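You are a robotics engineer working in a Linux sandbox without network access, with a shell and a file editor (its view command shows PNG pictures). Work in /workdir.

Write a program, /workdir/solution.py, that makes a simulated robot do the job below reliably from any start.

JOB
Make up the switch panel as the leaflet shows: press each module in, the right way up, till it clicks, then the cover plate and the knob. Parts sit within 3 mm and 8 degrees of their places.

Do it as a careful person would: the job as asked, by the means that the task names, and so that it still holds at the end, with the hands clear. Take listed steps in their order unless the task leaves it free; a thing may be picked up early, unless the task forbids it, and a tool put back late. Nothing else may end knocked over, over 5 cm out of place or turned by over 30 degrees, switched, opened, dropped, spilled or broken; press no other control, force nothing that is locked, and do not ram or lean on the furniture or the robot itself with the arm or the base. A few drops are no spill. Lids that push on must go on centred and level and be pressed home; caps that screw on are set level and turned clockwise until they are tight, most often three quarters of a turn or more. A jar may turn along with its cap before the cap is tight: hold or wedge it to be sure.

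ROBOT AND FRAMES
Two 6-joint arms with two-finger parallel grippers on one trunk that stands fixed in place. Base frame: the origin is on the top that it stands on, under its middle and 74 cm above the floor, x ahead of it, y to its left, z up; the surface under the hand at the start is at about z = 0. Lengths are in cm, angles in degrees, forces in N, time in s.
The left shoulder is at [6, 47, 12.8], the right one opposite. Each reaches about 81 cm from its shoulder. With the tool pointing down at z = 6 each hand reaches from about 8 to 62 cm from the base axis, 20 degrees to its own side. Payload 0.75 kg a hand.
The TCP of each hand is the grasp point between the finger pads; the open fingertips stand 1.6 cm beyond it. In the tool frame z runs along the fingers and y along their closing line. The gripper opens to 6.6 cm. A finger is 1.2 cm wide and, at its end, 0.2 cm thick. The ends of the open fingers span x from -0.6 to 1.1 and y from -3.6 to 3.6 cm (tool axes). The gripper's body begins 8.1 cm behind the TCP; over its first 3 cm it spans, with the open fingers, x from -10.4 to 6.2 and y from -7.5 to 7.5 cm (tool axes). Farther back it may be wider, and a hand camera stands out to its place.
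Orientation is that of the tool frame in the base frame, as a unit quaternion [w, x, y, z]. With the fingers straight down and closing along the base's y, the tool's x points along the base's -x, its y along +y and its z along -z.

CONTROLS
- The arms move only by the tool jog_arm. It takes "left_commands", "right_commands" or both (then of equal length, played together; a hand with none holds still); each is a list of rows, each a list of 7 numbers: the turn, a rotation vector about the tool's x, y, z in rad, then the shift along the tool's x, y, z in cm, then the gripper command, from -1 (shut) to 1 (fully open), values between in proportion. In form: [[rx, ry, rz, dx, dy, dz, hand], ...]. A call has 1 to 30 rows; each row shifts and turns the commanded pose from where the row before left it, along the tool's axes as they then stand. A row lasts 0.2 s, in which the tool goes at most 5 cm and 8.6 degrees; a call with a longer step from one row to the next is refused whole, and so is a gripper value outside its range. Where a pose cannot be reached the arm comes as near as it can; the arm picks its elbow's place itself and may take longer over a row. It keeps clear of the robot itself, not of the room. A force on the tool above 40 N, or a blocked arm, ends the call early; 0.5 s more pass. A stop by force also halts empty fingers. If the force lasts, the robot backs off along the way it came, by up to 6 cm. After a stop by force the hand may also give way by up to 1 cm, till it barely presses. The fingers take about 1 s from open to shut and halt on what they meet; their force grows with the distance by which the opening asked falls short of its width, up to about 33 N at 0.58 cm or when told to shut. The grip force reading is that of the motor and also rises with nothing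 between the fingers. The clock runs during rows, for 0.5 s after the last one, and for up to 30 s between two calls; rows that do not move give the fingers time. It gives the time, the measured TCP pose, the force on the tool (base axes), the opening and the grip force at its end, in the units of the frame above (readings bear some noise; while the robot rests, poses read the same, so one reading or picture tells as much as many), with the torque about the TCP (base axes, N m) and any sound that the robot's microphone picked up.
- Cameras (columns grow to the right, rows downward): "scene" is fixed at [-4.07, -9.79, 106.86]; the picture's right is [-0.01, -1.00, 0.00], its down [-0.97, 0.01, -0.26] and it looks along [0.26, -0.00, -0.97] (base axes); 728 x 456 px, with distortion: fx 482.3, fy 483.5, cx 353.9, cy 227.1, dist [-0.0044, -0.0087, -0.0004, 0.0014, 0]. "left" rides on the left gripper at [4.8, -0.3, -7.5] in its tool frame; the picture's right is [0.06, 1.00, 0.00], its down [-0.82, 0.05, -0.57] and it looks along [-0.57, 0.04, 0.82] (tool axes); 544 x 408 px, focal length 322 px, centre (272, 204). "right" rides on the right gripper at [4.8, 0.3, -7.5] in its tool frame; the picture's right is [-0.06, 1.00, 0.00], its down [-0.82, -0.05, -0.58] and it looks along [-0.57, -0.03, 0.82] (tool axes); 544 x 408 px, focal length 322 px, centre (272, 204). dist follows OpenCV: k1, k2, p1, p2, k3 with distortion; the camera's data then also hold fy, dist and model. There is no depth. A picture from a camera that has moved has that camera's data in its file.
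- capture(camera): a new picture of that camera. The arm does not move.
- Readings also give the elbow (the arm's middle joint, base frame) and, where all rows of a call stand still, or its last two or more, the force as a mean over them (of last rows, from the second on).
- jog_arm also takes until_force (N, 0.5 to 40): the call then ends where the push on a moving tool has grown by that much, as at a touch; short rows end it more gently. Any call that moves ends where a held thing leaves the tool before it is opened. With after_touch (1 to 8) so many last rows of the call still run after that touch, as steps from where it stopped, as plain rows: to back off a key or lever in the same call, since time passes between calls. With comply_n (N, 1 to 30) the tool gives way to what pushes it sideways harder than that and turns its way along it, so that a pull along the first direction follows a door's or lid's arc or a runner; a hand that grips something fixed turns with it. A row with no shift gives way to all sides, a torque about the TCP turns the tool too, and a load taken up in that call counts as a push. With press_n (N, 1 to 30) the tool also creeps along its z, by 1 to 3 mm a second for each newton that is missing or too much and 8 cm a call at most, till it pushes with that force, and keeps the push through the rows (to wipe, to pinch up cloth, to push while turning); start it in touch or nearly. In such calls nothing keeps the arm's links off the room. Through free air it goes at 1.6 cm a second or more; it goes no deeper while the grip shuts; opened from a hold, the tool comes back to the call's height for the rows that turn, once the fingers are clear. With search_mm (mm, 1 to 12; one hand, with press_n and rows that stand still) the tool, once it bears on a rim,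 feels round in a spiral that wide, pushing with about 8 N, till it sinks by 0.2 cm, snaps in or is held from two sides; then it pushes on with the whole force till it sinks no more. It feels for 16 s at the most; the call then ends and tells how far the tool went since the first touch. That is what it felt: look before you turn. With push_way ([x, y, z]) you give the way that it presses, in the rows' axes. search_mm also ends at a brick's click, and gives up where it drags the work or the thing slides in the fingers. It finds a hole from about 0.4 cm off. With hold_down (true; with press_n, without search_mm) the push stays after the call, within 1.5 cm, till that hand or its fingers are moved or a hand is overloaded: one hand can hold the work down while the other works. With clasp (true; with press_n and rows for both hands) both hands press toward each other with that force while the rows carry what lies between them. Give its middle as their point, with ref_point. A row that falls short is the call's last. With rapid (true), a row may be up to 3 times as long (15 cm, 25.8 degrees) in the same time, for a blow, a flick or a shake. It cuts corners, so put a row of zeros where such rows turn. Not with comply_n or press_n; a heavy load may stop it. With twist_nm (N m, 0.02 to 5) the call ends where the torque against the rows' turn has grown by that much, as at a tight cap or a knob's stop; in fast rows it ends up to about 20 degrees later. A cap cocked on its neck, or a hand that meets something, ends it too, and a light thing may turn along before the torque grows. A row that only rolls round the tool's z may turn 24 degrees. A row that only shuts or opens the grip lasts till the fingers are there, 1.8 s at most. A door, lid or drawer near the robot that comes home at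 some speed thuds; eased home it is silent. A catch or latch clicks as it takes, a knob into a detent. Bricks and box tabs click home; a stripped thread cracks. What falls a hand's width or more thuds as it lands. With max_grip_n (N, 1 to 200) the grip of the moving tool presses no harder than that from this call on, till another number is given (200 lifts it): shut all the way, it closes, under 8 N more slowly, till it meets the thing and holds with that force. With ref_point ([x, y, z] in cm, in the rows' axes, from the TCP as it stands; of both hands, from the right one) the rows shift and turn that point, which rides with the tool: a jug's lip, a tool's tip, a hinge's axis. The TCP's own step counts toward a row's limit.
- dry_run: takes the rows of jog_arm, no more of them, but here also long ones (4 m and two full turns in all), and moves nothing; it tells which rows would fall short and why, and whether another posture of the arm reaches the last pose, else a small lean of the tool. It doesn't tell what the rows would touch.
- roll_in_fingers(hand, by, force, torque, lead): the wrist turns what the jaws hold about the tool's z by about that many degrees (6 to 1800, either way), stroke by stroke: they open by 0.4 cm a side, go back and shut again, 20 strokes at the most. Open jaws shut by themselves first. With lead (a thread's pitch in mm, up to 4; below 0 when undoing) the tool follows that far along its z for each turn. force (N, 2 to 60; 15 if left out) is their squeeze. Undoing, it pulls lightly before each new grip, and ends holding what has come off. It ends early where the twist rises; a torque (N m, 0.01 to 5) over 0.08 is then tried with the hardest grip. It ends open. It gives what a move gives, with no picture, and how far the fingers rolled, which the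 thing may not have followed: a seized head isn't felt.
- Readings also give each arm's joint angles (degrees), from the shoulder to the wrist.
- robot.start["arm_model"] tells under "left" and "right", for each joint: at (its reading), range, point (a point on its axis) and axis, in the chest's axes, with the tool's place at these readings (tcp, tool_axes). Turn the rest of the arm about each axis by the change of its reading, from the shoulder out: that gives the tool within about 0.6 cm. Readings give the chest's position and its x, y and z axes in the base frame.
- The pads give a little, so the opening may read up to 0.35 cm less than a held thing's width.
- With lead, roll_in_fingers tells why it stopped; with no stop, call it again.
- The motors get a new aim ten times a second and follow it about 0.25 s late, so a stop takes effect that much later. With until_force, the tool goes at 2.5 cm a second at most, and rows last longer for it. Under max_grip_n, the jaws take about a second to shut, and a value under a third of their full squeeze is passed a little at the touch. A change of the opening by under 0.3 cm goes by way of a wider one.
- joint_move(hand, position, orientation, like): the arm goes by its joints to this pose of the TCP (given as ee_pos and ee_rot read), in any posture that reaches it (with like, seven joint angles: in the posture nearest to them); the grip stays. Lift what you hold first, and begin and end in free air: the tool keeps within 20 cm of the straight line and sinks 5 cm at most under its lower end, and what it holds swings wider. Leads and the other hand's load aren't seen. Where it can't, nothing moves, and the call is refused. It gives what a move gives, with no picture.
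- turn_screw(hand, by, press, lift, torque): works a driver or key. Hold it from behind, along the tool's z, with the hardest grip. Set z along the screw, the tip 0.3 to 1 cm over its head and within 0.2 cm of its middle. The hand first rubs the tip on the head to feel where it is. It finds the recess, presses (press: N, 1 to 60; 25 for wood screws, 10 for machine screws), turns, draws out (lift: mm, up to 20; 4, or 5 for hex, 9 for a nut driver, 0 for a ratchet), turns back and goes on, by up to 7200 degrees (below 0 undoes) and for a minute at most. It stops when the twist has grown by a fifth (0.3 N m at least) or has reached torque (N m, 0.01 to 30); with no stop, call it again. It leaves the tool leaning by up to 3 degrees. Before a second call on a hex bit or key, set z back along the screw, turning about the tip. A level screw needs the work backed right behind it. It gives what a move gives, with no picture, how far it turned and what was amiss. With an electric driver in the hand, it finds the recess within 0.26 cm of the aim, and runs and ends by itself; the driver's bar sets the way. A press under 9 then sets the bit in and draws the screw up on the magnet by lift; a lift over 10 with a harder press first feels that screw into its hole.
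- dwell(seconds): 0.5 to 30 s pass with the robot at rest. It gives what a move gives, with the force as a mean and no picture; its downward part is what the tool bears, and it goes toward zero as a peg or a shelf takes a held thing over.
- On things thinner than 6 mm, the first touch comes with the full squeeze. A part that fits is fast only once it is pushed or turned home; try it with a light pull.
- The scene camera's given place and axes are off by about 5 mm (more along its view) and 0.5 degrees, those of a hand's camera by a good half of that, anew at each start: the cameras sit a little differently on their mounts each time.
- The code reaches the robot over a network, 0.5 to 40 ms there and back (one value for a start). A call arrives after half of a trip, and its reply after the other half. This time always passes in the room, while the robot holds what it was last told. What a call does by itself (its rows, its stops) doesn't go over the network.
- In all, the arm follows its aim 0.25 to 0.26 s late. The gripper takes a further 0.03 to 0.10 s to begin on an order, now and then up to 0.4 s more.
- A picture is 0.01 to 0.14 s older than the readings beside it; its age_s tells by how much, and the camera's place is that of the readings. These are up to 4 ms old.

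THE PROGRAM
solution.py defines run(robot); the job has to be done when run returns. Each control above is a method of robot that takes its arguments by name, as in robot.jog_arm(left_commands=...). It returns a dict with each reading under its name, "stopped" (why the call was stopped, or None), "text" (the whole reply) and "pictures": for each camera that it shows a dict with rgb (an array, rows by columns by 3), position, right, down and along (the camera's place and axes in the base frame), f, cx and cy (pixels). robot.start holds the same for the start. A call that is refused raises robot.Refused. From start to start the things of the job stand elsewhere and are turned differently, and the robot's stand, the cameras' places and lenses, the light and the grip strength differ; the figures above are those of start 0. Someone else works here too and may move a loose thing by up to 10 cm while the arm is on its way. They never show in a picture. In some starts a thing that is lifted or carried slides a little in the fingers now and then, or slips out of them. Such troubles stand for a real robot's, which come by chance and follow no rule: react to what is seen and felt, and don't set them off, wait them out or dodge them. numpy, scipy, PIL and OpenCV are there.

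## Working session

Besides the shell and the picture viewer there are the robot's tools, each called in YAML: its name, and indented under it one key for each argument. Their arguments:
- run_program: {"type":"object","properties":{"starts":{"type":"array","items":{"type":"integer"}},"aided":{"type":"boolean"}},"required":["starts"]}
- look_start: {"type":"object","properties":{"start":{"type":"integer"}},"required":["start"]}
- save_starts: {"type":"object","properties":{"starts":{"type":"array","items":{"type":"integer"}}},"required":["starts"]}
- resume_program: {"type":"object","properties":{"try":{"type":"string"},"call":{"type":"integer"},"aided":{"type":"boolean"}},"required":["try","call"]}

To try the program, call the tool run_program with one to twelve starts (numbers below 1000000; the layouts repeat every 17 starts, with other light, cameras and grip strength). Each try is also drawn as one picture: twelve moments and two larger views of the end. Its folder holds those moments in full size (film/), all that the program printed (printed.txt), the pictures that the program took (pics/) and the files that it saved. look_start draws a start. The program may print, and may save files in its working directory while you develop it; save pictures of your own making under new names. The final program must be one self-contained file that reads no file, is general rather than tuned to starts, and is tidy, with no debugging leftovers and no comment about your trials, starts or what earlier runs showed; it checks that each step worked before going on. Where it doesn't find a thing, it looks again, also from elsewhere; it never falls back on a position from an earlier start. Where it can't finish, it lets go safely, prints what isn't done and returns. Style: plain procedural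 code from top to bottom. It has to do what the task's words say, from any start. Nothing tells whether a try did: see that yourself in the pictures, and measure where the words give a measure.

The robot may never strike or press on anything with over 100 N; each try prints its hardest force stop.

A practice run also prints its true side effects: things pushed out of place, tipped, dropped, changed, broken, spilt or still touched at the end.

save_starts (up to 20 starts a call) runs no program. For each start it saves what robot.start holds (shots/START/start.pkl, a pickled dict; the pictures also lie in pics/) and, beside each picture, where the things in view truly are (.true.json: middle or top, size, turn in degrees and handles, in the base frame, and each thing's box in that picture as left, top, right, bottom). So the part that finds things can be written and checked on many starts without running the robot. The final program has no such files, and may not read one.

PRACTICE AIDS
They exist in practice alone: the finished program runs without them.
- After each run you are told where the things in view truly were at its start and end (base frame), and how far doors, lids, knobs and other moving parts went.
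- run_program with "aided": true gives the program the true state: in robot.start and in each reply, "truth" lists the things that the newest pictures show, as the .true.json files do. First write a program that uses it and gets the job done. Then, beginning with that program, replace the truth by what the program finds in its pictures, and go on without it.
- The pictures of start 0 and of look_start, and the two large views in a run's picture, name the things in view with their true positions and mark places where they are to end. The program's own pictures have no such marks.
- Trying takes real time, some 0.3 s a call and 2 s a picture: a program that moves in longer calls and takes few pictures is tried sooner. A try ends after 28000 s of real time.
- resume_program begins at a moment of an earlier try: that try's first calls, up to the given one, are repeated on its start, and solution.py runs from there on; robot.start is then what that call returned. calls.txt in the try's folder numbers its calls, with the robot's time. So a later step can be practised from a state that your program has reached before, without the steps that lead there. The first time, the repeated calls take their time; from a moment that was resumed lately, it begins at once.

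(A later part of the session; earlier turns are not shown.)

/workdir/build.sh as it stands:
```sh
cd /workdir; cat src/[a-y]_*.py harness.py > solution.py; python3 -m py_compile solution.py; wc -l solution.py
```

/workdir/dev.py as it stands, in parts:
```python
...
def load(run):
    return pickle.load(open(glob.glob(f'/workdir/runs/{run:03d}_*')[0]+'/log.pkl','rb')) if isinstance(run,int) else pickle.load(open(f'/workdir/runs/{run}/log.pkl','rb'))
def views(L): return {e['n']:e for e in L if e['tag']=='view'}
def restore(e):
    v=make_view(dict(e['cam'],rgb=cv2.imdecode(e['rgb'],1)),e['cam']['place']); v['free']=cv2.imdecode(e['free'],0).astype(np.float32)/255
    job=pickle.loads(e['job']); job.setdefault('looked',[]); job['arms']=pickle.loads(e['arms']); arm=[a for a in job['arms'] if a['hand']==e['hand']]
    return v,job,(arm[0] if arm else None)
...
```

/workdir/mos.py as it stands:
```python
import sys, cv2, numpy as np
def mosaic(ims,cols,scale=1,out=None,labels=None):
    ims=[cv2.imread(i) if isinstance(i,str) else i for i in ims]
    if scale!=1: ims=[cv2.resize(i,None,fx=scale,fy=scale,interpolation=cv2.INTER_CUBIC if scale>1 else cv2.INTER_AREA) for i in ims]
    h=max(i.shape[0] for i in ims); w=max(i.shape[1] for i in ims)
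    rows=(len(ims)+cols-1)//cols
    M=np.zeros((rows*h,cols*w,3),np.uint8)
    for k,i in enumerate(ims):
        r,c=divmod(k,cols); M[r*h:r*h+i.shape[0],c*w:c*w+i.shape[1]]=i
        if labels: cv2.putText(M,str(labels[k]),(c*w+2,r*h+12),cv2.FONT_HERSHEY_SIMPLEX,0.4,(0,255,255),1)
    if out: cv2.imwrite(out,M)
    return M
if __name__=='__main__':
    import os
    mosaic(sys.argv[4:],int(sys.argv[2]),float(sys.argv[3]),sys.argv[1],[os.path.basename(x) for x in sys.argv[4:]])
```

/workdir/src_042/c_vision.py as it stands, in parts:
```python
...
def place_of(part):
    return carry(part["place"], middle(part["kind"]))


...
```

View /workdir/v/a.png

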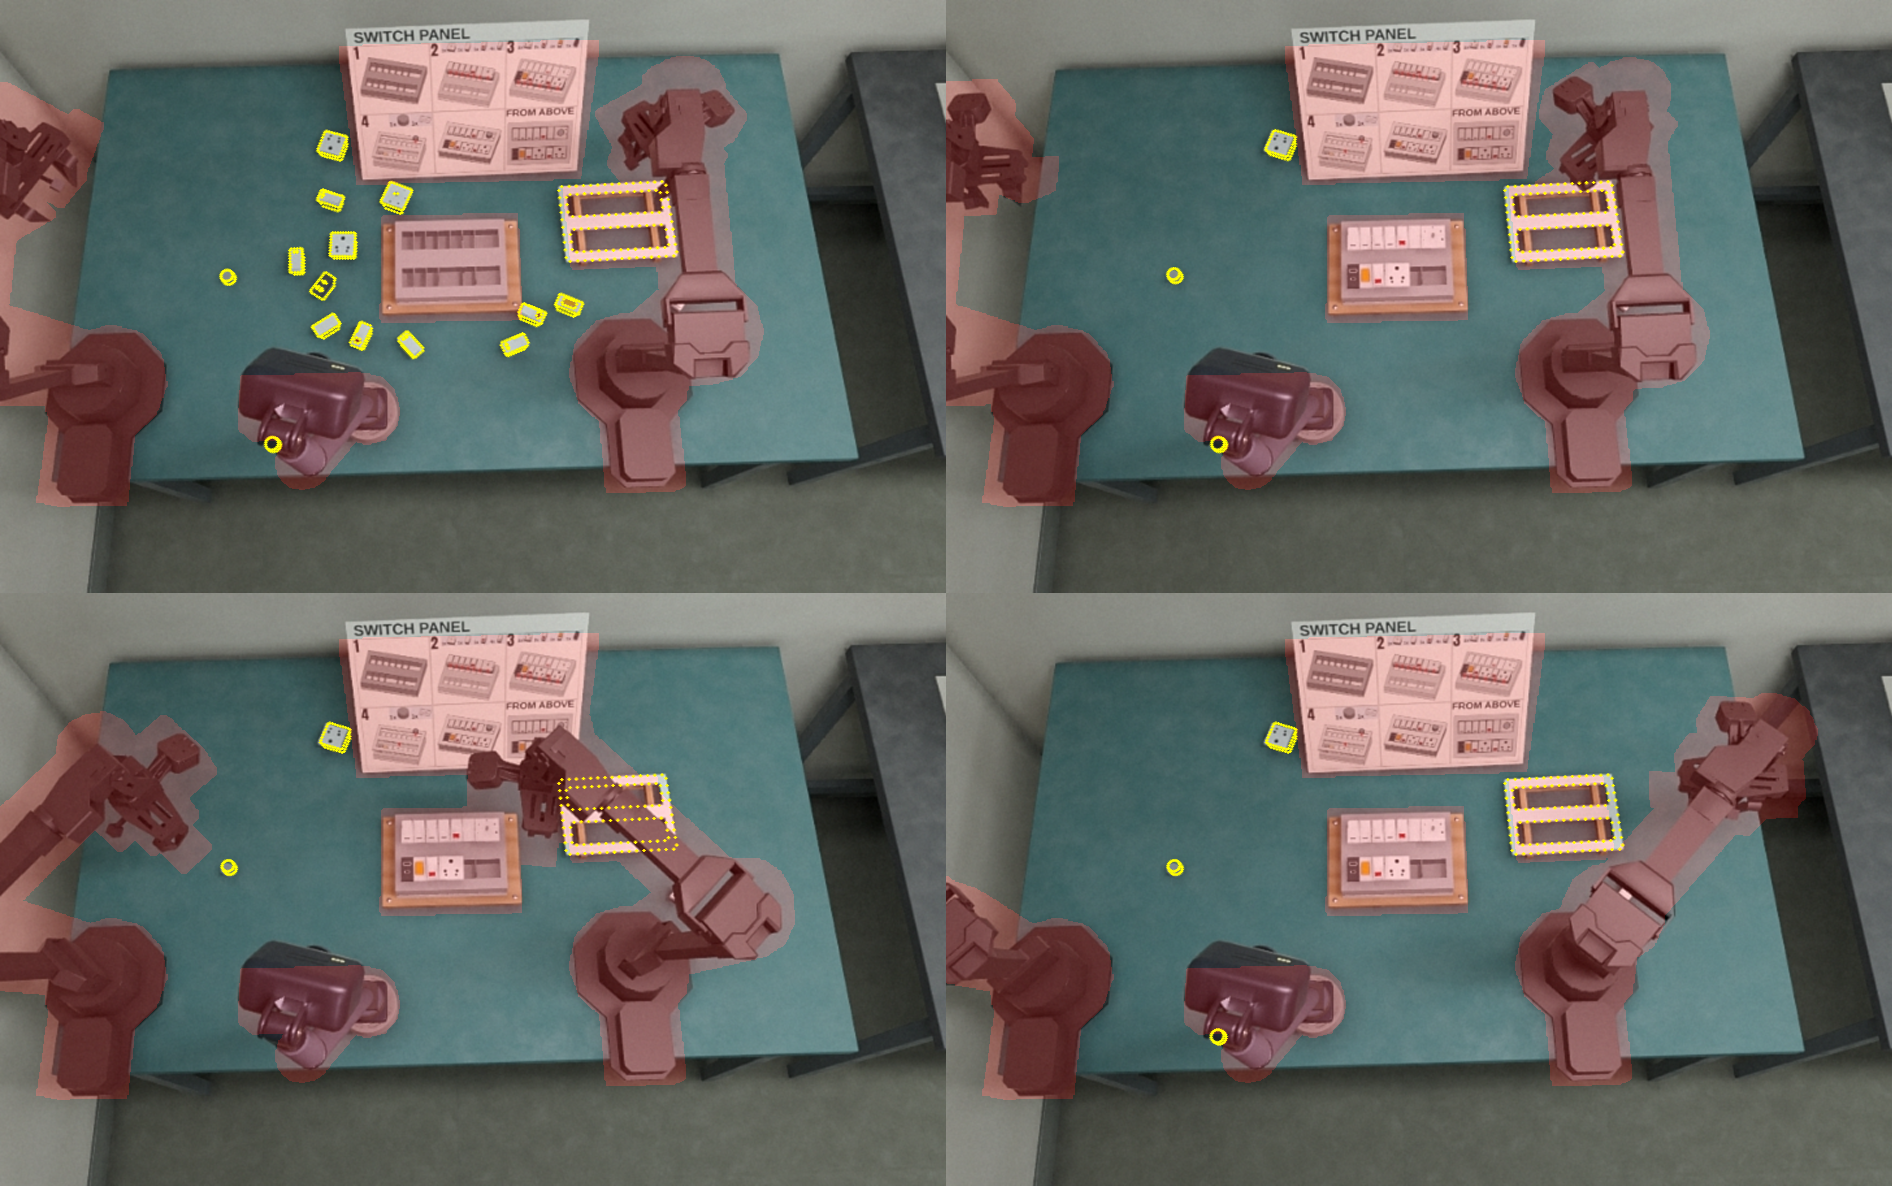

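```bash
cd /workdir; cat > t96.py <<'E'
exec(open("dev.py").read())
L=load("042_start7010"); V=views(L); ims=[]
prev=None
for n in V:
    v,job,arm=restore(V[n]) if 'leaflet' in pickle.loads(V[n]['job'] or pickle.dumps({})) else (None,None,None)
    if job is None: continue
    k=[(place_of(p).round(1).tolist(),round(p["blur"],2),round(p.get("share",0),2),round(p.get("merit",0),1),round(p.get("match",0),2),round(p.get("shown",0),2)) for p in job["parts"] if p["kind"]=="knob"]
    if k!=prev: print(n,k)
    prev=k
for n in (6,563):
    e=V[n]; im=cv2.imdecode(e['rgb'],1)[...,::-1]; ims.append(cv2.resize(np.ascontiguousarray(im),(900,640)))
mosaic(ims,2,1.0,'v/a.png')
E
python3 t96.py; grep -h "plan knob" runs/042_start7010/trace.txt | cut -c1-150; grep -c "('knob'.*('knob'" runs/03[89]_*/trace.txt runs/04[12]_*/trace.txt | grep -v ":0"
```

```text
9 []
41 [([26.0, 26.5, 0.8], np.float64(0.25), 0.84, 2.6, 0.67, 1.0), ([-5.4, 16.4, 0.8], np.float64(3.32), 0.65, 0.6, 0.43, 0.67)]
43 [([-5.4, 16.4, 0.8], np.float64(3.32), 0.65, 0.6, 0.43, 0.67), ([26.0, 26.5, 0.8], np.float64(0.31), 0.81, 2.4, 0.66, 1.0)]
164 [([-5.4, 16.4, 0.8], np.float64(3.32), 0.65, 0.6, 0.43, 0.67), ([26.6, 26.3, 0.8], np.float64(0.33), 0.92, 2.4, 0.57, 0.95)]
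223 [([-5.4, 16.4, 0.8], np.float64(3.32), 0.65, 0.6, 0.43, 0.67), ([26.2, 26.2, 0.7], np.float64(0.12), 0.93, 2.4, 0.54, 1.0)]
339 [([-5.4, 16.4, 0.8], np.float64(3.32), 0.65, 0.6, 0.43, 0.67), ([26.5, 26.5, 0.7], np.float64(0.1), 0.98, 3.4, 0.67, 1.0)]
458 [([-5.4, 16.4, 0.8], np.float64(3.32), 0.65, 0.6, 0.43, 0.67), ([26.3, 26.3, 0.7], np.float64(0.11), 0.98, 2.8, 0.55, 1.0)]
527 [([-5.4, 16.4, 0.8], np.float64(3.32), 0.65, 0.6, 0.43, 0.67), ([26.3, 26.4, 0.8], np.float64(0.11), 0.88, 2.2, 0.54, 1.0)]
557 [([26.3, 26.4, 0.8], np.float64(0.11), 0.88, 2.2, 0.54, 1.0), ([-5.3, 16.5, 0.8], np.float64(3.83), 0.63, 0.6, 0.39, 0.7)]
559 [([-5.3, 16.5, 0.8], np.float64(3.83), 0.63, 0.6, 0.39, 0.7), ([26.6, 26.4, 0.7], np.float64(0.07), 0.93, 3.2, 0.74, 1.0)]
566 [([26.6, 26.4, 0.7], np.float64(0.07), 0.93, 3.2, 0.74, 1.0)]
569 [([26.6, 26.4, 0.7], np.float64(0.07), 0.93, 3.2, 0.74, 1.0), ([-5.3, 16.4, 0.8], np.float64(1.54), 0.74, 0.8, 0.39, 0.7)]
833 [([-5.3, 16.4, 0.8], np.float64(1.54), 0.74, 0.8, 0.39, 0.7), ([26.6, 26.4, 0.6], np.float64(0.06), 0.97, 3.5, 0.75, 1.0)]
837 [([-5.3, 16.4, 0.8], np.float64(1.54), 0.74, 0.8, 0.39, 0.7)]
845 [([-5.3, 16.4, 0.8], np.float64(1.54), 0.74, 0.8, 0.39, 0.7), ([14.0, 6.0, 0.8], 0.1, 0, 0, 0, 0)]
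848 [([-5.3, 16.4, 0.8], np.float64(1.54), 0.74, 0.8, 0.39, 0.7), ([13.8, 6.5, 0.6], np.float64(0.06), 0.94, 3.2, 0.74, 1.0)]
850 [([-5.3, 16.4, 0.8], np.float64(1.54), 0.74, 0.8, 0.39, 0.7), ([13.6, 6.3, 0.6], np.float64(0.07), 0.96, 3.6, 0.78, 1.0)]
855 [([-5.3, 16.4, 0.8], np.float64(1.54), 0.74, 0.8, 0.39, 0.7)]
 828 1205.6 plan knob 10.45 left [26.55 26.37] 2.36 [ -0.    -0.   -60.     0.14  -0.24   1.9 ] [14.  6.  0.] None
 837 1223.7 plan knob 10.46 left held 2.36 [  0.12  -0.17 -60.02   0.15  -0.23   1.8 ] [14.  6.  0.] None
 845 1237.3 plan knob 5.47 right [13.8   6.47] 2.36 [  8.38  -4.84 119.77  -0.06   0.11   1.93] [ 30.58 -22.11   6.71] 11
 855 1259.1 plan knob 5.31 right held 2.36 [  8.64  -5.05 119.75   0.02  -0.01   1.86] [ 30.58 -22.11   6.71] 11
runs/038_start202/trace.txt:3
runs/039_start314/trace.txt:1
runs/039_start318/trace.txt:2
runs/041_start334/trace.txt:1
runs/041_start500005/trace.txt:1
runs/042_start7010/trace.txt:4
```

View /workdir/v/a.png

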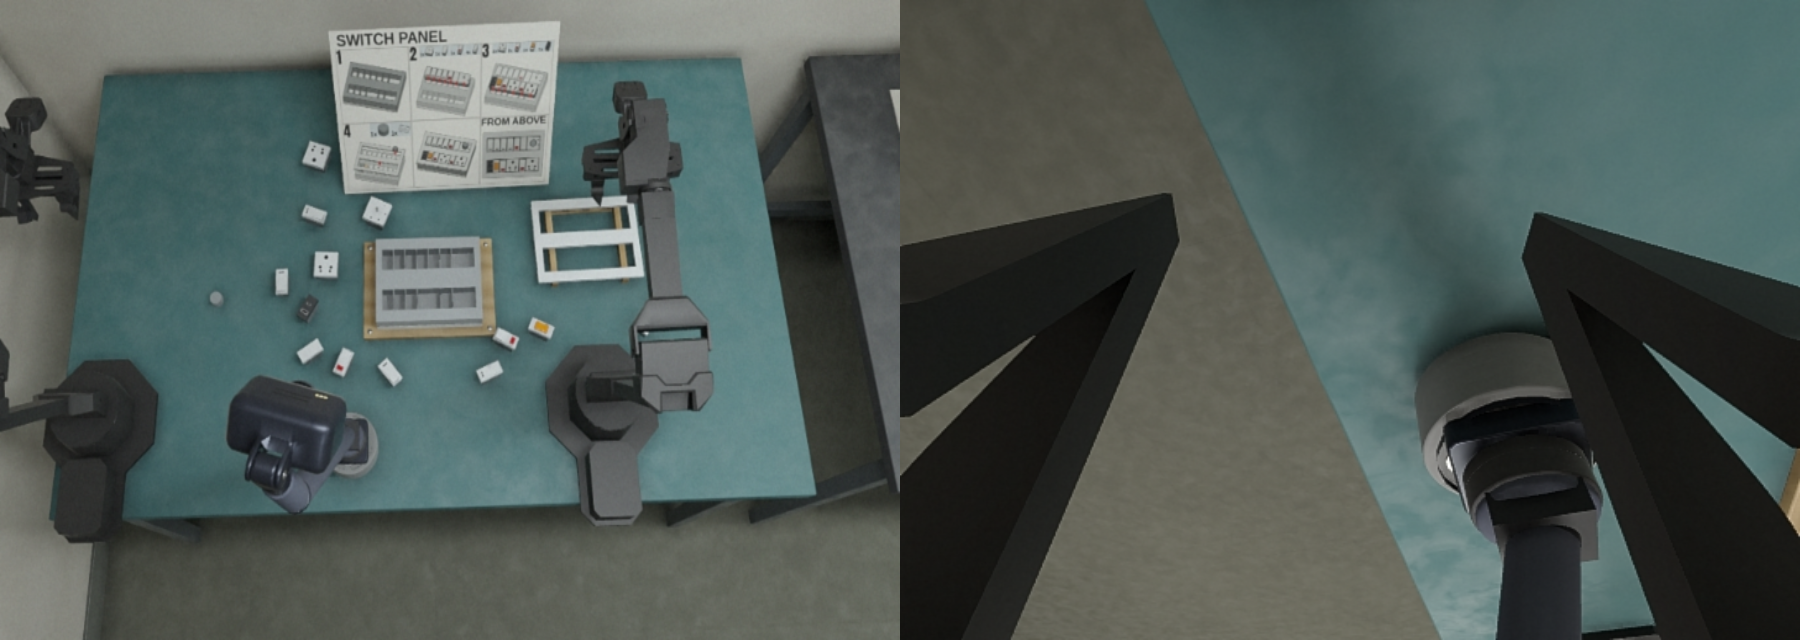

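```bash
cd /workdir; bash build.sh; python3 -c "print([s%17 for s in (8001,8002,8003,8004,8005,8006,8007,8008,8011,8012,8013,8015)])"
```

```text
2189 solution.py
[11, 12, 13, 14, 15, 16, 0, 1, 4, 5, 6, 8]
```

run_program:
  starts: [8001,8002,8003,8004,8005,8006,8007,8008,8011,8012,8013,8015]
  aided: false

```text
start 8001: the program ran to its end; ended at 1074 s after 665 calls; force stops 0; side effects: none; picture: runs/044_start8001/film.png
truly, at the start (base frame, cm): plain rocker module middle [12.9, 21.2, 1.7], turned -103.0 degrees; plain rocker module middle [23.1, -13.7, 1.7], turned 125.0 degrees; plain rocker module middle [35.2, 40.4, 1.7], turned -174.0 degrees; plain rocker module middle [47.1, 31.2, 1.7], turned 112.0 degrees; red-lit rocker module middle [7.9, -4.7, 1.8], turned 11.0 degrees; blank module middle [24.9, 33.0, 1.5], turned -60.0 degrees; fan regulator module middle [41.7, 23.8, 2.1], turned -78.0 degrees; black charger module middle [20.7, 22.8, 1.5], turned -73.0 degrees; amber lamp module middle [9.5, -26.2, 1.7], turned -94.0 degrees; red-lit rocker module middle [11.7, 27.4, 1.8], turned 66.0 degrees; socket module middle [33.7, 20.3, 1.5], turned -168.0 degrees; red-lit rocker module middle [23.7, -34.6, 1.8], turned 37.0 degrees; socket module middle [45.8, 40.6, 1.5], turned -79.0 degrees; grey regulator knob middle [23.1, 39.4, 0.8], turned 154.0 degrees; white cover plate middle [36.6, -18.8, 2.0], turned -93.0 degrees; beech plate rest middle [36.6, -18.8, 0.8], turned -93.0 degrees
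truly, at the end (base frame, cm): plain rocker module middle [31.2, 12.9, 4.8], turned -90.0 degrees; plain rocker module middle [31.2, 6.1, 4.7], turned -90.0 degrees; plain rocker module middle [31.2, 8.4, 4.7], turned -90.0 degrees; plain rocker module middle [31.2, 10.6, 4.7], turned -90.0 degrees; red-lit rocker module middle [23.9, 1.6, 4.8], turned -90.0 degrees; blank module middle [31.2, 1.6, 4.5], turned -90.0 degrees; fan regulator module middle [31.1, -1.7, 5.1], turned -90.0 degrees; black charger module middle [23.9, 12.9, 4.5], turned -90.0 degrees; amber lamp module middle [23.9, 10.6, 4.7], turned -90.0 degrees; red-lit rocker module middle [31.2, 3.9, 4.8], turned -90.0 degrees; socket module middle [23.9, -1.8, 4.5], turned -90.0 degrees; red-lit rocker module middle [23.9, 8.4, 4.8], turned -90.0 degrees; socket module middle [23.9, 5.0, 4.5], turned -89.0 degrees; grey regulator knob middle [31.1, -1.8, 6.9], turned 7.0 degrees; white cover plate middle [27.5, 5.0, 5.6], turned -90.0 degrees; beech plate rest middle [36.6, -18.8, 0.8], turned -93.0 degrees
wall 801 cpu 44 sim 1074 calls 665

start 8002: the program ran to its end; ended at 953 s after 707 calls; force stops 0; side effects: none; picture: runs/044_start8002/film.png
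truly, at the start (base frame, cm): plain rocker module middle [19.5, 23.7, 1.7], turned -26.0 degrees; plain rocker module middle [6.5, -15.4, 1.7], turned -51.0 degrees; plain rocker module middle [20.4, 39.9, 1.7], turned -81.0 degrees; plain rocker module middle [32.6, 27.6, 1.7], turned -113.0 degrees; red-lit rocker module middle [3.2, -8.9, 1.8], turned -48.0 degrees; blank module middle [3.8, 30.3, 1.5], turned -13.0 degrees; fan regulator module middle [32.7, 8.9, 2.1], turned -18.0 degrees; black charger module middle [21.6, 31.7, 1.5], turned -81.0 degrees; amber lamp module middle [7.9, -31.5, 1.7], turned 10.0 degrees; red-lit rocker module middle [11.9, 23.9, 1.8], turned 64.0 degrees; socket module middle [32.8, 18.5, 1.5], turned -124.0 degrees; red-lit rocker module middle [-3.6, -33.7, 1.8], turned 54.0 degrees; socket module middle [28.2, 33.4, 1.5], turned -178.0 degrees; grey regulator knob middle [29.6, 39.9, 0.8], turned -26.0 degrees; white cover plate middle [25.1, -21.4, 2.0], turned -71.0 degrees; beech plate rest middle [25.1, -21.4, 0.8], turned -71.0 degrees
truly, at the end (base frame, cm): plain rocker module middle [21.2, 12.9, 4.8], turned -90.0 degrees; plain rocker module middle [21.2, 8.4, 4.7], turned -90.0 degrees; plain rocker module middle [21.1, 6.1, 4.8], turned -90.0 degrees; plain rocker module middle [21.2, 10.6, 4.8], turned -90.0 degrees; red-lit rocker module middle [13.9, 8.4, 4.8], turned -90.0 degrees; blank module middle [21.2, 1.6, 4.5], turned -90.0 degrees; fan regulator module middle [21.1, -1.7, 5.1], turned -90.0 degrees; black charger module middle [13.9, 12.9, 4.5], turned -90.0 degrees; amber lamp module middle [13.9, 10.6, 4.7], turned 90.0 degrees; red-lit rocker module middle [21.2, 3.9, 4.8], turned -90.0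 degrees; socket module middle [13.8, -1.7, 4.5], turned -91.0 degrees; red-lit rocker module middle [13.8, 1.6, 4.8], turned -90.0 degrees; socket module middle [13.8, 5.0, 4.5], turned -90.0 degrees; grey regulator knob middle [21.1, -1.7, 6.9], turned -54.0 degrees; white cover plate middle [17.5, 5.0, 5.6], turned -90.0 degrees; beech plate rest middle [25.1, -21.4, 0.8], turned -71.0 degrees
wall 760 cpu 52 sim 953 calls 707

start 8003: the program ran to its end; ended at 1037 s after 596 calls; force stops 0; side effects: none; picture: runs/044_start8003/film.png
truly, at the start (base frame, cm): plain rocker module middle [5.0, 10.7, 1.7], turned 73.0 degrees; plain rocker module middle [5.2, -13.5, 1.7], turned 63.0 degrees; plain rocker module middle [23.9, 32.3, 1.7], turned 52.0 degrees; plain rocker module middle [36.0, 25.1, 1.7], turned -121.0 degrees; red-lit rocker module middle [22.8, -23.4, 1.8], turned 64.0 degrees; blank module middle [14.9, 26.7, 1.5], turned -159.0 degrees; fan regulator module middle [35.9, 11.0, 2.1], turned -87.0 degrees; black charger module middle [23.8, 24.9, 1.5], turned 31.0 degrees; amber lamp module middle [0.7, -29.4, 1.7], turned 92.0 degrees; red-lit rocker module middle [13.4, 16.6, 1.8], turned 54.0 degrees; socket module middle [21.7, 15.6, 1.5], turned 166.0 degrees; red-lit rocker module middle [21.8, -33.8, 1.8], turned -56.0 degrees; socket module middle [41.4, 34.3, 1.5], turned 121.0 degrees; grey regulator knob middle [-0.2, 27.6, 0.8], turned -167.0 degrees; white cover plate middle [38.8, -32.2, 2.0], turned -88.0 degrees; beech plate rest middle [38.8, -32.2, 0.8], turned -88.0 degrees
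truly, at the end (base frame, cm): plain rocker module middle [26.2, -1.6, 4.7], turned -90.0 degrees; plain rocker module middle [26.2, 0.6, 4.7], turned -90.0 degrees; plain rocker module middle [26.2, 2.9, 4.8], turned -90.0 degrees; plain rocker module middle [26.2, -3.9, 4.8], turned -90.0 degrees; red-lit rocker module middle [18.9, -8.4, 4.8], turned -90.0 degrees; blank module middle [26.2, -8.4, 4.5], turned 90.0 degrees; fan regulator module middle [26.1, -11.8, 5.1], turned -89.0 degrees; black charger module middle [18.9, 2.9, 4.5], turned -90.0 degrees; amber lamp module middle [18.9, 0.6, 4.7], turned 90.0 degrees; red-lit rocker module middle [18.9, -1.6, 4.8], turned -90.0 degrees; socket module middle [18.8, -5.0, 4.5], turned -90.0 degrees; red-lit rocker module middle [26.2, -6.1, 4.8], turned -90.0 degrees; socket module middle [18.8, -11.8, 4.5], turned -90.0 degrees; grey regulator knob middle [26.1, -11.8, 6.9], turned -79.0 degrees; white cover plate middle [22.5, -5.0, 5.6], turned 90.0 degrees; beech plate rest middle [38.8, -32.2, 0.8], turned -88.0 degrees
wall 800 cpu 48 sim 1037 calls 596

start 8004: the program ran to its end; ended at 879 s after 534 calls; force stops 0; side effects: none; picture: runs/044_start8004/film.png
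truly, at the start (base frame, cm): plain rocker module middle [0.8, 14.1, 1.7], turned 57.0 degrees; plain rocker module middle [26.0, -12.0, 1.7], turned -11.0 degrees; plain rocker module middle [31.7, 40.6, 1.7], turned 96.0 degrees; plain rocker module middle [50.8, 25.5, 1.7], turned -83.0 degrees; red-lit rocker module middle [12.1, -3.0, 1.8], turned -83.0 degrees; blank module middle [7.4, 21.7, 1.5], turned 110.0 degrees; fan regulator module middle [46.8, 16.6, 2.1], turned -93.0 degrees; black charger module middle [29.4, 32.2, 1.5], turned -66.0 degrees; amber lamp module middle [12.6, -14.6, 1.7], turned 118.0 degrees; red-lit rocker module middle [20.4, 26.1, 1.8], turned -177.0 degrees; socket module middle [30.7, 22.8, 1.5], turned -105.0 degrees; red-lit rocker module middle [22.2, -30.3, 1.8], turned -123.0 degrees; socket module middle [46.8, 37.4, 1.5], turned 51.0 degrees; grey regulator knob middle [19.7, 34.7, 0.8], turned 167.0 degrees; white cover plate middle [38.3, -20.2, 2.0], turned -95.0 degrees; beech plate rest middle [38.3, -20.2, 0.8], turned -95.0 degrees
truly, at the end (base frame, cm): plain rocker module middle [31.2, 10.6, 4.8], turned -90.0 degrees; plain rocker module middle [31.2, 6.1, 4.8], turned -90.0 degrees; plain rocker module middle [31.2, 12.9, 4.7], turned -90.0 degrees; plain rocker module middle [31.2, 8.4, 4.7], turned -90.0 degrees; red-lit rocker module middle [23.9, 8.4, 4.8], turned -90.0 degrees; blank module middle [31.2, 1.6, 4.5], turned 90.0 degrees; fan regulator module middle [31.1, -1.8, 5.1], turned -90.0 degrees; black charger module middle [23.9, 12.9, 4.5], turned -90.0 degrees; amber lamp module middle [23.9, 10.6, 4.7], turned 90.0 degrees; red-lit rocker module middle [31.2, 3.9, 4.8], turned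 -90.0 degrees; socket module middle [23.8, -1.7, 4.5], turned -90.0 degrees; red-lit rocker module middle [23.9, 1.6, 4.9], turned -90.0 degrees; socket module middle [23.8, 5.0, 4.5], turned -90.0 degrees; grey regulator knob middle [31.1, -1.8, 6.9], turned 112.0 degrees; white cover plate middle [27.5, 5.0, 5.6], turned -90.0 degrees; beech plate rest middle [38.3, -20.2, 0.8], turned -95.0 degrees
wall 683 cpu 42 sim 879 calls 534

start 8005: the program ran to its end; ended at 1283 s after 1095 calls; force stops 0; side effects: none; picture: runs/044_start8005/film.png
truly, at the start (base frame, cm): plain rocker module middle [12.2, 21.7, 1.7], turned -60.0 degrees; plain rocker module middle [9.8, -20.3, 1.7], turned -20.0 degrees; plain rocker module middle [27.7, 43.3, 1.7], turned 76.0 degrees; plain rocker module middle [28.3, 35.8, 1.7], turned -106.0 degrees; red-lit rocker module middle [23.7, -10.5, 1.8], turned -38.0 degrees; blank module middle [23.8, 29.6, 1.5], turned -66.0 degrees; fan regulator module middle [40.5, 23.3, 2.1], turned -27.0 degrees; black charger module middle [31.6, 31.0, 1.5], turned -89.0 degrees; amber lamp module middle [20.7, -19.9, 1.7], turned 159.0 degrees; red-lit rocker module middle [24.8, 24.1, 1.8], turned 59.0 degrees; socket module middle [32.9, 23.6, 1.5], turned -128.0 degrees; red-lit rocker module middle [18.6, -38.4, 1.8], turned 119.0 degrees; socket module middle [47.1, 32.9, 1.5], turned 130.0 degrees; grey regulator knob middle [9.6, 35.8, 0.8], turned 5.0 degrees; white cover plate middle [35.8, -27.6, 2.0], turned -87.0 degrees; beech plate rest middle [35.8, -27.6, 0.8], turned -87.0 degrees
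truly, at the end (base frame, cm): plain rocker module middle [31.2, 8.4, 4.7], turned -90.0 degrees; plain rocker module middle [31.2, 6.1, 4.7], turned -90.0 degrees; plain rocker module middle [31.2, 10.6, 4.7], turned -90.0 degrees; plain rocker module middle [31.2, 12.9, 4.7], turned -90.0 degrees; red-lit rocker module middle [23.9, 8.4, 4.8], turned -90.0 degrees; blank module middle [31.2, 1.6, 4.5], turned -90.0 degrees; fan regulator module middle [31.2, -1.7, 5.1], turned -90.0 degrees; black charger module middle [23.8, 12.9, 4.5], turned -90.0 degrees; amber lamp module middle [23.9, 10.6, 4.7], turned 90.0 degrees; red-lit rocker module middle [31.2, 3.9, 4.8], turned -90.0 degrees; socket module middle [23.8, 5.0, 4.5], turned -90.0 degrees; red-lit rocker module middle [23.9, 1.6, 4.8], turned -90.0 degrees; socket module middle [23.8, -1.8, 4.5], turned -90.0 degrees; grey regulator knob middle [31.2, -1.7, 6.9], turned -169.0 degrees; white cover plate middle [27.5, 5.0, 5.6], turned -90.0 degrees; beech plate rest middle [35.8, -27.6, 0.8], turned -87.0 degrees
wall 975 cpu 56 sim 1284 calls 1095

start 8006: the program ran to its end; ended at 999 s after 765 calls; force stops 0; side effects: none; picture: runs/044_start8006/film.png
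truly, at the start (base frame, cm): plain rocker module middle [6.2, 9.2, 1.7], turned 44.0 degrees; plain rocker module middle [21.8, -33.3, 1.7], turned 126.0 degrees; plain rocker module middle [16.7, 22.5, 1.7], turned -57.0 degrees; plain rocker module middle [41.4, 10.1, 1.7], turned -121.0 degrees; red-lit rocker module middle [8.0, -18.5, 1.8], turned 23.0 degrees; blank module middle [23.0, 31.3, 1.5], turned 62.0 degrees; fan regulator module middle [42.6, -6.2, 2.1], turned -76.0 degrees; black charger module middle [42.7, 20.6, 1.5], turned 14.0 degrees; amber lamp module middle [5.4, -33.3, 1.7], turned 67.0 degrees; red-lit rocker module middle [27.3, 21.3, 1.8], turned 16.0 degrees; socket module middle [26.8, 12.1, 1.5], turned 8.0 degrees; red-lit rocker module middle [20.6, -45.4, 1.8], turned 63.0 degrees; socket module middle [33.9, 32.5, 1.5], turned 78.0 degrees; grey regulator knob middle [11.7, 34.3, 0.8], turned 39.0 degrees; white cover plate middle [37.9, -33.9, 2.0], turned -101.0 degrees; beech plate rest middle [37.9, -33.9, 0.8], turned -101.0 degrees
truly, at the end (base frame, cm): plain rocker module middle [31.2, -3.9, 4.8], turned -90.0 degrees; plain rocker module middle [31.2, -1.6, 4.7], turned -90.0 degrees; plain rocker module middle [31.2, 0.6, 4.8], turned -90.0 degrees; plain rocker module middle [31.2, 2.9, 4.7], turned -90.0 degrees; red-lit rocker module middle [31.2, -6.1, 4.8], turned -90.0 degrees; blank module middle [31.2, -8.4, 4.5], turned 90.0 degrees; fan regulator module middle [31.1, -11.8, 5.1], turned -90.0 degrees; black charger module middle [23.9, 2.9, 4.6], turned -90.0 degrees; amber lamp module middle [23.9, 0.6, 4.7], turned -90.0 degrees; red-lit rocker module middle [23.9, -1.7, 4.8], turned -90.0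 degrees; socket module middle [23.8, -5.0, 4.5], turned -90.0 degrees; red-lit rocker module middle [23.9, -8.4, 4.9], turned -90.0 degrees; socket module middle [23.9, -11.8, 4.5], turned -90.0 degrees; grey regulator knob middle [31.1, -11.8, 6.9], turned -140.0 degrees; white cover plate middle [27.5, -5.0, 5.6], turned -90.0 degrees; beech plate rest middle [37.9, -33.9, 0.8], turned -101.0 degrees
wall 819 cpu 59 sim 999 calls 765

start 8007: the program ran to its end; ended at 1194 s after 674 calls; force stops 0; side effects: none; picture: runs/044_start8007/film.png
truly, at the start (base frame, cm): plain rocker module middle [12.8, 6.0, 1.7], turned -96.0 degrees; plain rocker module middle [5.5, -19.1, 1.7], turned -83.0 degrees; plain rocker module middle [24.2, 26.2, 1.7], turned -166.0 degrees; plain rocker module middle [30.8, 24.4, 1.7], turned 125.0 degrees; red-lit rocker module middle [15.8, -27.8, 1.8], turned -141.0 degrees; blank module middle [0.8, 13.6, 1.5], turned 61.0 degrees; fan regulator module middle [41.1, 9.9, 2.1], turned 144.0 degrees; black charger module middle [37.9, 19.7, 1.5], turned -89.0 degrees; amber lamp module middle [9.8, -35.3, 1.7], turned -10.0 degrees; red-lit rocker module middle [21.4, 14.8, 1.8], turned 73.0 degrees; socket module middle [30.5, 13.8, 1.5], turned -171.0 degrees; red-lit rocker module middle [25.0, -41.9, 1.8], turned -85.0 degrees; socket module middle [37.9, 27.9, 1.5], turned 76.0 degrees; grey regulator knob middle [7.8, 22.0, 0.8], turned -98.0 degrees; white cover plate middle [36.8, -27.3, 2.0], turned -92.0 degrees; beech plate rest middle [36.8, -27.3, 0.8], turned -92.0 degrees
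truly, at the end (base frame, cm): plain rocker module middle [31.2, 2.9, 4.7], turned -90.0 degrees; plain rocker module middle [31.2, -1.6, 4.8], turned -90.0 degrees; plain rocker module middle [31.2, 0.6, 4.7], turned -90.0 degrees; plain rocker module middle [31.2, -3.9, 4.8], turned -90.0 degrees; red-lit rocker module middle [23.9, -1.6, 4.8], turned -90.0 degrees; blank module middle [31.1, -8.4, 4.6], turned 90.0 degrees; fan regulator module middle [31.1, -11.8, 5.1], turned -89.0 degrees; black charger module middle [23.9, 2.9, 4.5], turned -90.0 degrees; amber lamp module middle [23.9, 0.6, 4.7], turned -90.0 degrees; red-lit rocker module middle [23.9, -8.4, 4.8], turned -90.0 degrees; socket module middle [23.8, -11.7, 4.5], turned -90.0 degrees; red-lit rocker module middle [31.2, -6.1, 4.8], turned -90.0 degrees; socket module middle [23.8, -5.0, 4.5], turned -90.0 degrees; grey regulator knob middle [31.1, -11.8, 6.9], turned 15.0 degrees; white cover plate middle [27.5, -5.0, 5.6], turned -90.0 degrees; beech plate rest middle [36.8, -27.3, 0.8], turned -92.0 degrees
wall 895 cpu 81 sim 1194 calls 674

start 8008: the program ran to its end; ended at 1134 s after 875 calls; force stops 0; side effects: none; picture: runs/044_start8008/film.png
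truly, at the start (base frame, cm): plain rocker module middle [23.6, 8.8, 1.7], turned -90.0 degrees; plain rocker module middle [16.1, -32.9, 1.7], turned -180.0 degrees; plain rocker module middle [36.9, 31.0, 1.7], turned -165.0 degrees; plain rocker module middle [43.6, 20.3, 1.7], turned -51.0 degrees; red-lit rocker module middle [9.7, -20.4, 1.8], turned 165.0 degrees; blank module middle [23.3, 22.6, 1.5], turned 127.0 degrees; fan regulator module middle [45.0, 1.0, 2.1], turned 88.0 degrees; black charger module middle [33.4, 23.2, 1.5], turned -29.0 degrees; amber lamp module middle [10.5, -32.6, 1.7], turned 9.0 degrees; red-lit rocker module middle [10.1, 9.3, 1.8], turned -94.0 degrees; socket module middle [30.3, 12.9, 1.5], turned -73.0 degrees; red-lit rocker module middle [38.9, -50.3, 1.8], turned 134.0 degrees; socket module middle [44.0, 13.0, 1.5], turned 119.0 degrees; grey regulator knob middle [20.6, 34.3, 0.8], turned 5.0 degrees; white cover plate middle [38.7, -27.8, 2.0], turned -83.0 degrees; beech plate rest middle [38.7, -27.8, 0.8], turned -83.0 degrees
truly, at the end (base frame, cm): plain rocker module middle [31.2, 2.9, 4.7], turned -90.0 degrees; plain rocker module middle [31.2, -3.9, 4.7], turned -90.0 degrees; plain rocker module middle [31.2, 0.6, 4.7], turned -90.0 degrees; plain rocker module middle [31.2, -1.6, 4.7], turned -90.0 degrees; red-lit rocker module middle [31.2, -6.1, 4.8], turned -90.0 degrees; blank module middle [31.2, -8.4, 4.5], turned 90.0 degrees; fan regulator module middle [31.2, -11.7, 5.1], turned -90.0 degrees; black charger module middle [23.9, 2.9, 4.5], turned -90.0 degrees; amber lamp module middle [23.9, 0.6, 4.7], turned -90.0 degrees; red-lit rocker module middle [23.9, -8.4, 4.8], turned -90.0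 degrees; socket module middle [23.9, -5.0, 4.5], turned -90.0 degrees; red-lit rocker module middle [23.9, -1.6, 4.8], turned -90.0 degrees; socket module middle [23.9, -11.7, 4.5], turned -89.0 degrees; grey regulator knob middle [31.2, -11.7, 6.9], turned 60.0 degrees; white cover plate middle [27.5, -5.0, 5.6], turned 90.0 degrees; beech plate rest middle [38.7, -27.8, 0.8], turned -83.0 degrees
wall 853 cpu 51 sim 1134 calls 875

start 8011: the program ran to its end; ended at 990 s after 571 calls; force stops 0; side effects: none; picture: runs/044_start8011/film.png
truly, at the start (base frame, cm): plain rocker module middle [17.4, 8.0, 1.7], turned 1.0 degrees; plain rocker module middle [24.3, -25.3, 1.7], turned 111.0 degrees; plain rocker module middle [32.6, 24.7, 1.7], turned 92.0 degrees; plain rocker module middle [39.5, 16.2, 1.7], turned 83.0 degrees; red-lit rocker module middle [11.7, -20.6, 1.8], turned -166.0 degrees; blank module middle [22.9, 32.2, 1.5], turned 18.0 degrees; fan regulator module middle [42.6, 5.9, 2.1], turned 106.0 degrees; black charger module middle [21.9, 21.0, 1.5], turned -97.0 degrees; amber lamp module middle [19.0, -40.7, 1.7], turned -141.0 degrees; red-lit rocker module middle [6.7, 10.8, 1.8], turned 65.0 degrees; socket module middle [31.2, 13.7, 1.5], turned -96.0 degrees; red-lit rocker module middle [28.5, -49.8, 1.8], turned 25.0 degrees; socket module middle [42.0, 26.1, 1.5], turned 158.0 degrees; grey regulator knob middle [29.7, 29.2, 0.8], turned 107.0 degrees; white cover plate middle [37.6, -33.4, 2.0], turned -88.0 degrees; leaflet middle [60.3, -7.1, 13.3], turned -95.0 degrees
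truly, at the end (base frame, cm): plain rocker module middle [31.2, -3.9, 4.8], turned -90.0 degrees; plain rocker module middle [31.2, -1.6, 4.7], turned -90.0 degrees; plain rocker module middle [31.2, 0.6, 4.8], turned -90.0 degrees; plain rocker module middle [31.2, 2.9, 4.8], turned -90.0 degrees; red-lit rocker module middle [31.2, -6.1, 4.8], turned -90.0 degrees; blank module middle [31.2, -8.4, 4.5], turned -90.0 degrees; fan regulator module middle [31.2, -11.8, 5.1], turned -90.0 degrees; black charger module middle [23.9, 2.9, 4.5], turned -90.0 degrees; amber lamp module middle [23.9, 0.6, 4.7], turned -90.0 degrees; red-lit rocker module middle [23.9, -8.4, 4.8], turned -90.0 degrees; socket module middle [23.8, -5.0, 4.5], turned -90.0 degrees; red-lit rocker module middle [23.9, -1.6, 4.8], turned -90.0 degrees; socket module middle [23.8, -11.7, 4.5], turned -90.0 degrees; grey regulator knob middle [31.1, -11.8, 6.9], turned -6.0 degrees; white cover plate middle [27.5, -5.0, 5.6], turned 90.0 degrees; beech plate rest middle [37.6, -33.4, 0.8], turned -88.0 degrees
wall 768 cpu 49 sim 990 calls 571

start 8012: the program ran to its end; ended at 1176 s after 674 calls; force stops 0; side effects: none; picture: runs/044_start8012/film.png
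truly, at the start (base frame, cm): plain rocker module middle [12.4, 3.9, 1.7], turned 66.0 degrees; plain rocker module middle [25.5, -31.3, 1.7], turned 92.0 degrees; plain rocker module middle [33.3, 20.4, 1.7], turned 3.0 degrees; plain rocker module middle [42.8, 5.5, 1.7], turned -173.0 degrees; red-lit rocker module middle [16.8, -28.0, 1.8], turned -19.0 degrees; blank module middle [23.4, 8.8, 1.5], turned -160.0 degrees; fan regulator module middle [40.6, -1.7, 2.1], turned 29.0 degrees; black charger module middle [34.7, 11.5, 1.5], turned -144.0 degrees; red-lit rocker module middle [11.6, -3.1, 1.8], turned 173.0 degrees; socket module middle [30.6, 2.6, 1.5], turned -95.0 degrees; red-lit rocker module middle [27.0, -53.7, 1.8], turned 65.0 degrees; socket module middle [43.7, 15.8, 1.5], turned -107.0 degrees; grey regulator knob middle [11.0, 18.4, 0.8], turned -133.0 degrees; white cover plate middle [39.5, -37.2, 2.0], turned -89.0 degrees; leaflet middle [60.4, -13.9, 13.3], turned -87.0 degrees; beech plate rest middle [39.5, -37.2, 0.8], turned -89.0 degrees
truly, at the end (base frame, cm): plain rocker module middle [31.2, -9.4, 4.7], turned -90.0 degrees; plain rocker module middle [31.2, -7.1, 4.7], turned -90.0 degrees; plain rocker module middle [31.2, -11.6, 4.7], turned -90.0 degrees; plain rocker module middle [31.2, -13.9, 4.8], turned -90.0 degrees; red-lit rocker module middle [23.9, -18.4, 4.8], turned -90.0 degrees; blank module middle [31.2, -18.4, 4.5], turned -90.0 degrees; fan regulator module middle [31.1, -21.8, 5.1], turned -90.0 degrees; black charger module middle [23.9, -7.1, 4.6], turned -90.0 degrees; amber lamp module middle [23.9, -9.4, 4.7], turned -90.0 degrees; red-lit rocker module middle [23.9, -11.6, 4.8], turned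 -90.0 degrees; socket module middle [23.9, -15.0, 4.5], turned -90.0 degrees; red-lit rocker module middle [31.2, -16.1, 4.8], turned -90.0 degrees; socket module middle [23.9, -21.7, 4.5], turned -90.0 degrees; grey regulator knob middle [31.1, -21.8, 6.9], turned 144.0 degrees; white cover plate middle [27.5, -15.0, 5.6], turned 90.0 degrees; beech plate rest middle [39.5, -37.2, 0.8], turned -89.0 degrees
wall 906 cpu 57 sim 1176 calls 674

start 8013: the program ran to its end; ended at 1179 s after 835 calls; force stops 0; side effects: none; picture: runs/044_start8013/film.png
truly, at the start (base frame, cm): plain rocker module middle [12.0, -7.4, 1.7], turned 130.0 degrees; plain rocker module middle [11.6, -26.0, 1.7], turned -158.0 degrees; plain rocker module middle [28.7, 13.7, 1.7], turned 91.0 degrees; plain rocker module middle [41.4, 7.6, 1.7], turned 160.0 degrees; red-lit rocker module middle [17.2, -29.5, 1.8], turned -28.0 degrees; blank module middle [16.1, 7.8, 1.5], turned -148.0 degrees; fan regulator module middle [41.6, -5.0, 2.1], turned 156.0 degrees; black charger module middle [23.8, 8.5, 1.5], turned 58.0 degrees; amber lamp module middle [18.9, -36.3, 1.7], turned -25.0 degrees; red-lit rocker module middle [13.9, 1.5, 1.8], turned -115.0 degrees; socket module middle [31.6, 5.1, 1.5], turned -93.0 degrees; socket module middle [53.3, 7.5, 1.5], turned 71.0 degrees; grey regulator knob middle [26.6, 26.7, 0.8], turned 115.0 degrees; white cover plate middle [35.5, -46.7, 2.0], turned -88.0 degrees; leaflet middle [56.5, -19.0, 13.3], turned -89.0 degrees; beech plate rest middle [35.5, -46.7, 0.8], turned -88.0 degrees
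truly, at the end (base frame, cm): plain rocker module middle [31.2, -9.4, 4.7], turned -90.0 degrees; plain rocker module middle [31.2, -7.1, 4.8], turned -90.0 degrees; plain rocker module middle [31.2, -11.6, 4.7], turned -90.0 degrees; plain rocker module middle [31.2, -13.9, 4.7], turned -90.0 degrees; red-lit rocker module middle [23.9, -11.6, 4.8], turned -90.0 degrees; blank module middle [31.2, -18.4, 4.5], turned -90.0 degrees; fan regulator module middle [31.2, -21.7, 5.1], turned -90.0 degrees; black charger module middle [23.9, -7.1, 4.6], turned -90.0 degrees; amber lamp module middle [23.9, -9.4, 4.8], turned -90.0 degrees; red-lit rocker module middle [31.2, -16.1, 4.8], turned -90.0 degrees; socket module middle [23.9, -15.0, 4.5], turned -90.0 degrees; red-lit rocker module middle [23.9, -18.4, 4.9], turned -90.0 degrees; socket module middle [23.9, -21.7, 4.5], turned -89.0 degrees; grey regulator knob middle [31.2, -21.7, 6.9], turned 1.0 degrees; white cover plate middle [27.5, -15.0, 5.6], turned 90.0 degrees; beech plate rest middle [35.5, -46.7, 0.8], turned -88.0 degrees
wall 925 cpu 94 sim 1179 calls 835

start 8015: the program ran to its end; ended at 1123 s after 958 calls; force stops 0; side effects: none; picture: runs/044_start8015/film.png
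truly, at the start (base frame, cm): plain rocker module middle [22.0, 8.0, 1.7], turned 176.0 degrees; plain rocker module middle [7.0, -34.8, 1.7], turned -11.0 degrees; plain rocker module middle [15.0, 24.2, 1.7], turned -119.0 degrees; plain rocker module middle [36.6, 17.5, 1.7], turned 84.0 degrees; red-lit rocker module middle [2.5, -20.8, 1.8], turned 90.0 degrees; blank module middle [22.8, 19.4, 1.5], turned -87.0 degrees; fan regulator module middle [39.0, 9.0, 2.1], turned -63.0 degrees; black charger module middle [29.3, 11.6, 1.5], turned 172.0 degrees; amber lamp module middle [12.8, -29.4, 1.7], turned -116.0 degrees; red-lit rocker module middle [3.3, 11.4, 1.8], turned 65.0 degrees; socket module middle [37.7, -1.3, 1.5], turned -174.0 degrees; red-lit rocker module middle [-4.0, -37.4, 1.8], turned -179.0 degrees; socket module middle [35.3, 24.9, 1.5], turned 171.0 degrees; grey regulator knob middle [8.8, 17.4, 0.8], turned -133.0 degrees; white cover plate middle [29.2, -35.7, 2.0], turned -87.0 degrees; beech plate rest middle [29.2, -35.7, 0.8], turned -87.0 degrees
truly, at the end (base frame, cm): plain rocker module middle [26.2, -4.4, 4.7], turned -90.0 degrees; plain rocker module middle [26.2, -8.9, 4.7], turned -90.0 degrees; plain rocker module middle [26.2, -2.1, 4.7], turned -90.0 degrees; plain rocker module middle [26.2, -6.6, 4.8], turned -90.0 degrees; red-lit rocker module middle [26.2, -11.1, 4.8], turned -90.0 degrees; blank module middle [26.2, -13.4, 4.5], turned -90.0 degrees; fan regulator module middle [26.1, -16.8, 5.1], turned -90.0 degrees; black charger module middle [18.9, -2.1, 4.5], turned -90.0 degrees; amber lamp module middle [18.9, -4.4, 4.8], turned -90.0 degrees; red-lit rocker module middle [18.9, -6.6, 4.8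], turned -90.0 degrees; socket module middle [18.8, -10.0, 4.5], turned -90.0 degrees; red-lit rocker module middle [18.9, -13.4, 4.9], turned -90.0 degrees; socket module middle [18.8, -16.7, 4.5], turned -90.0 degrees; grey regulator knob middle [26.1, -16.8, 6.9], turned 136.0 degrees; white cover plate middle [22.5, -10.0, 5.6], turned 90.0 degrees; beech plate rest middle [29.2, -35.7, 0.8], turned -87.0 degrees
wall 913 cpu 62 sim 1122 calls 958
```

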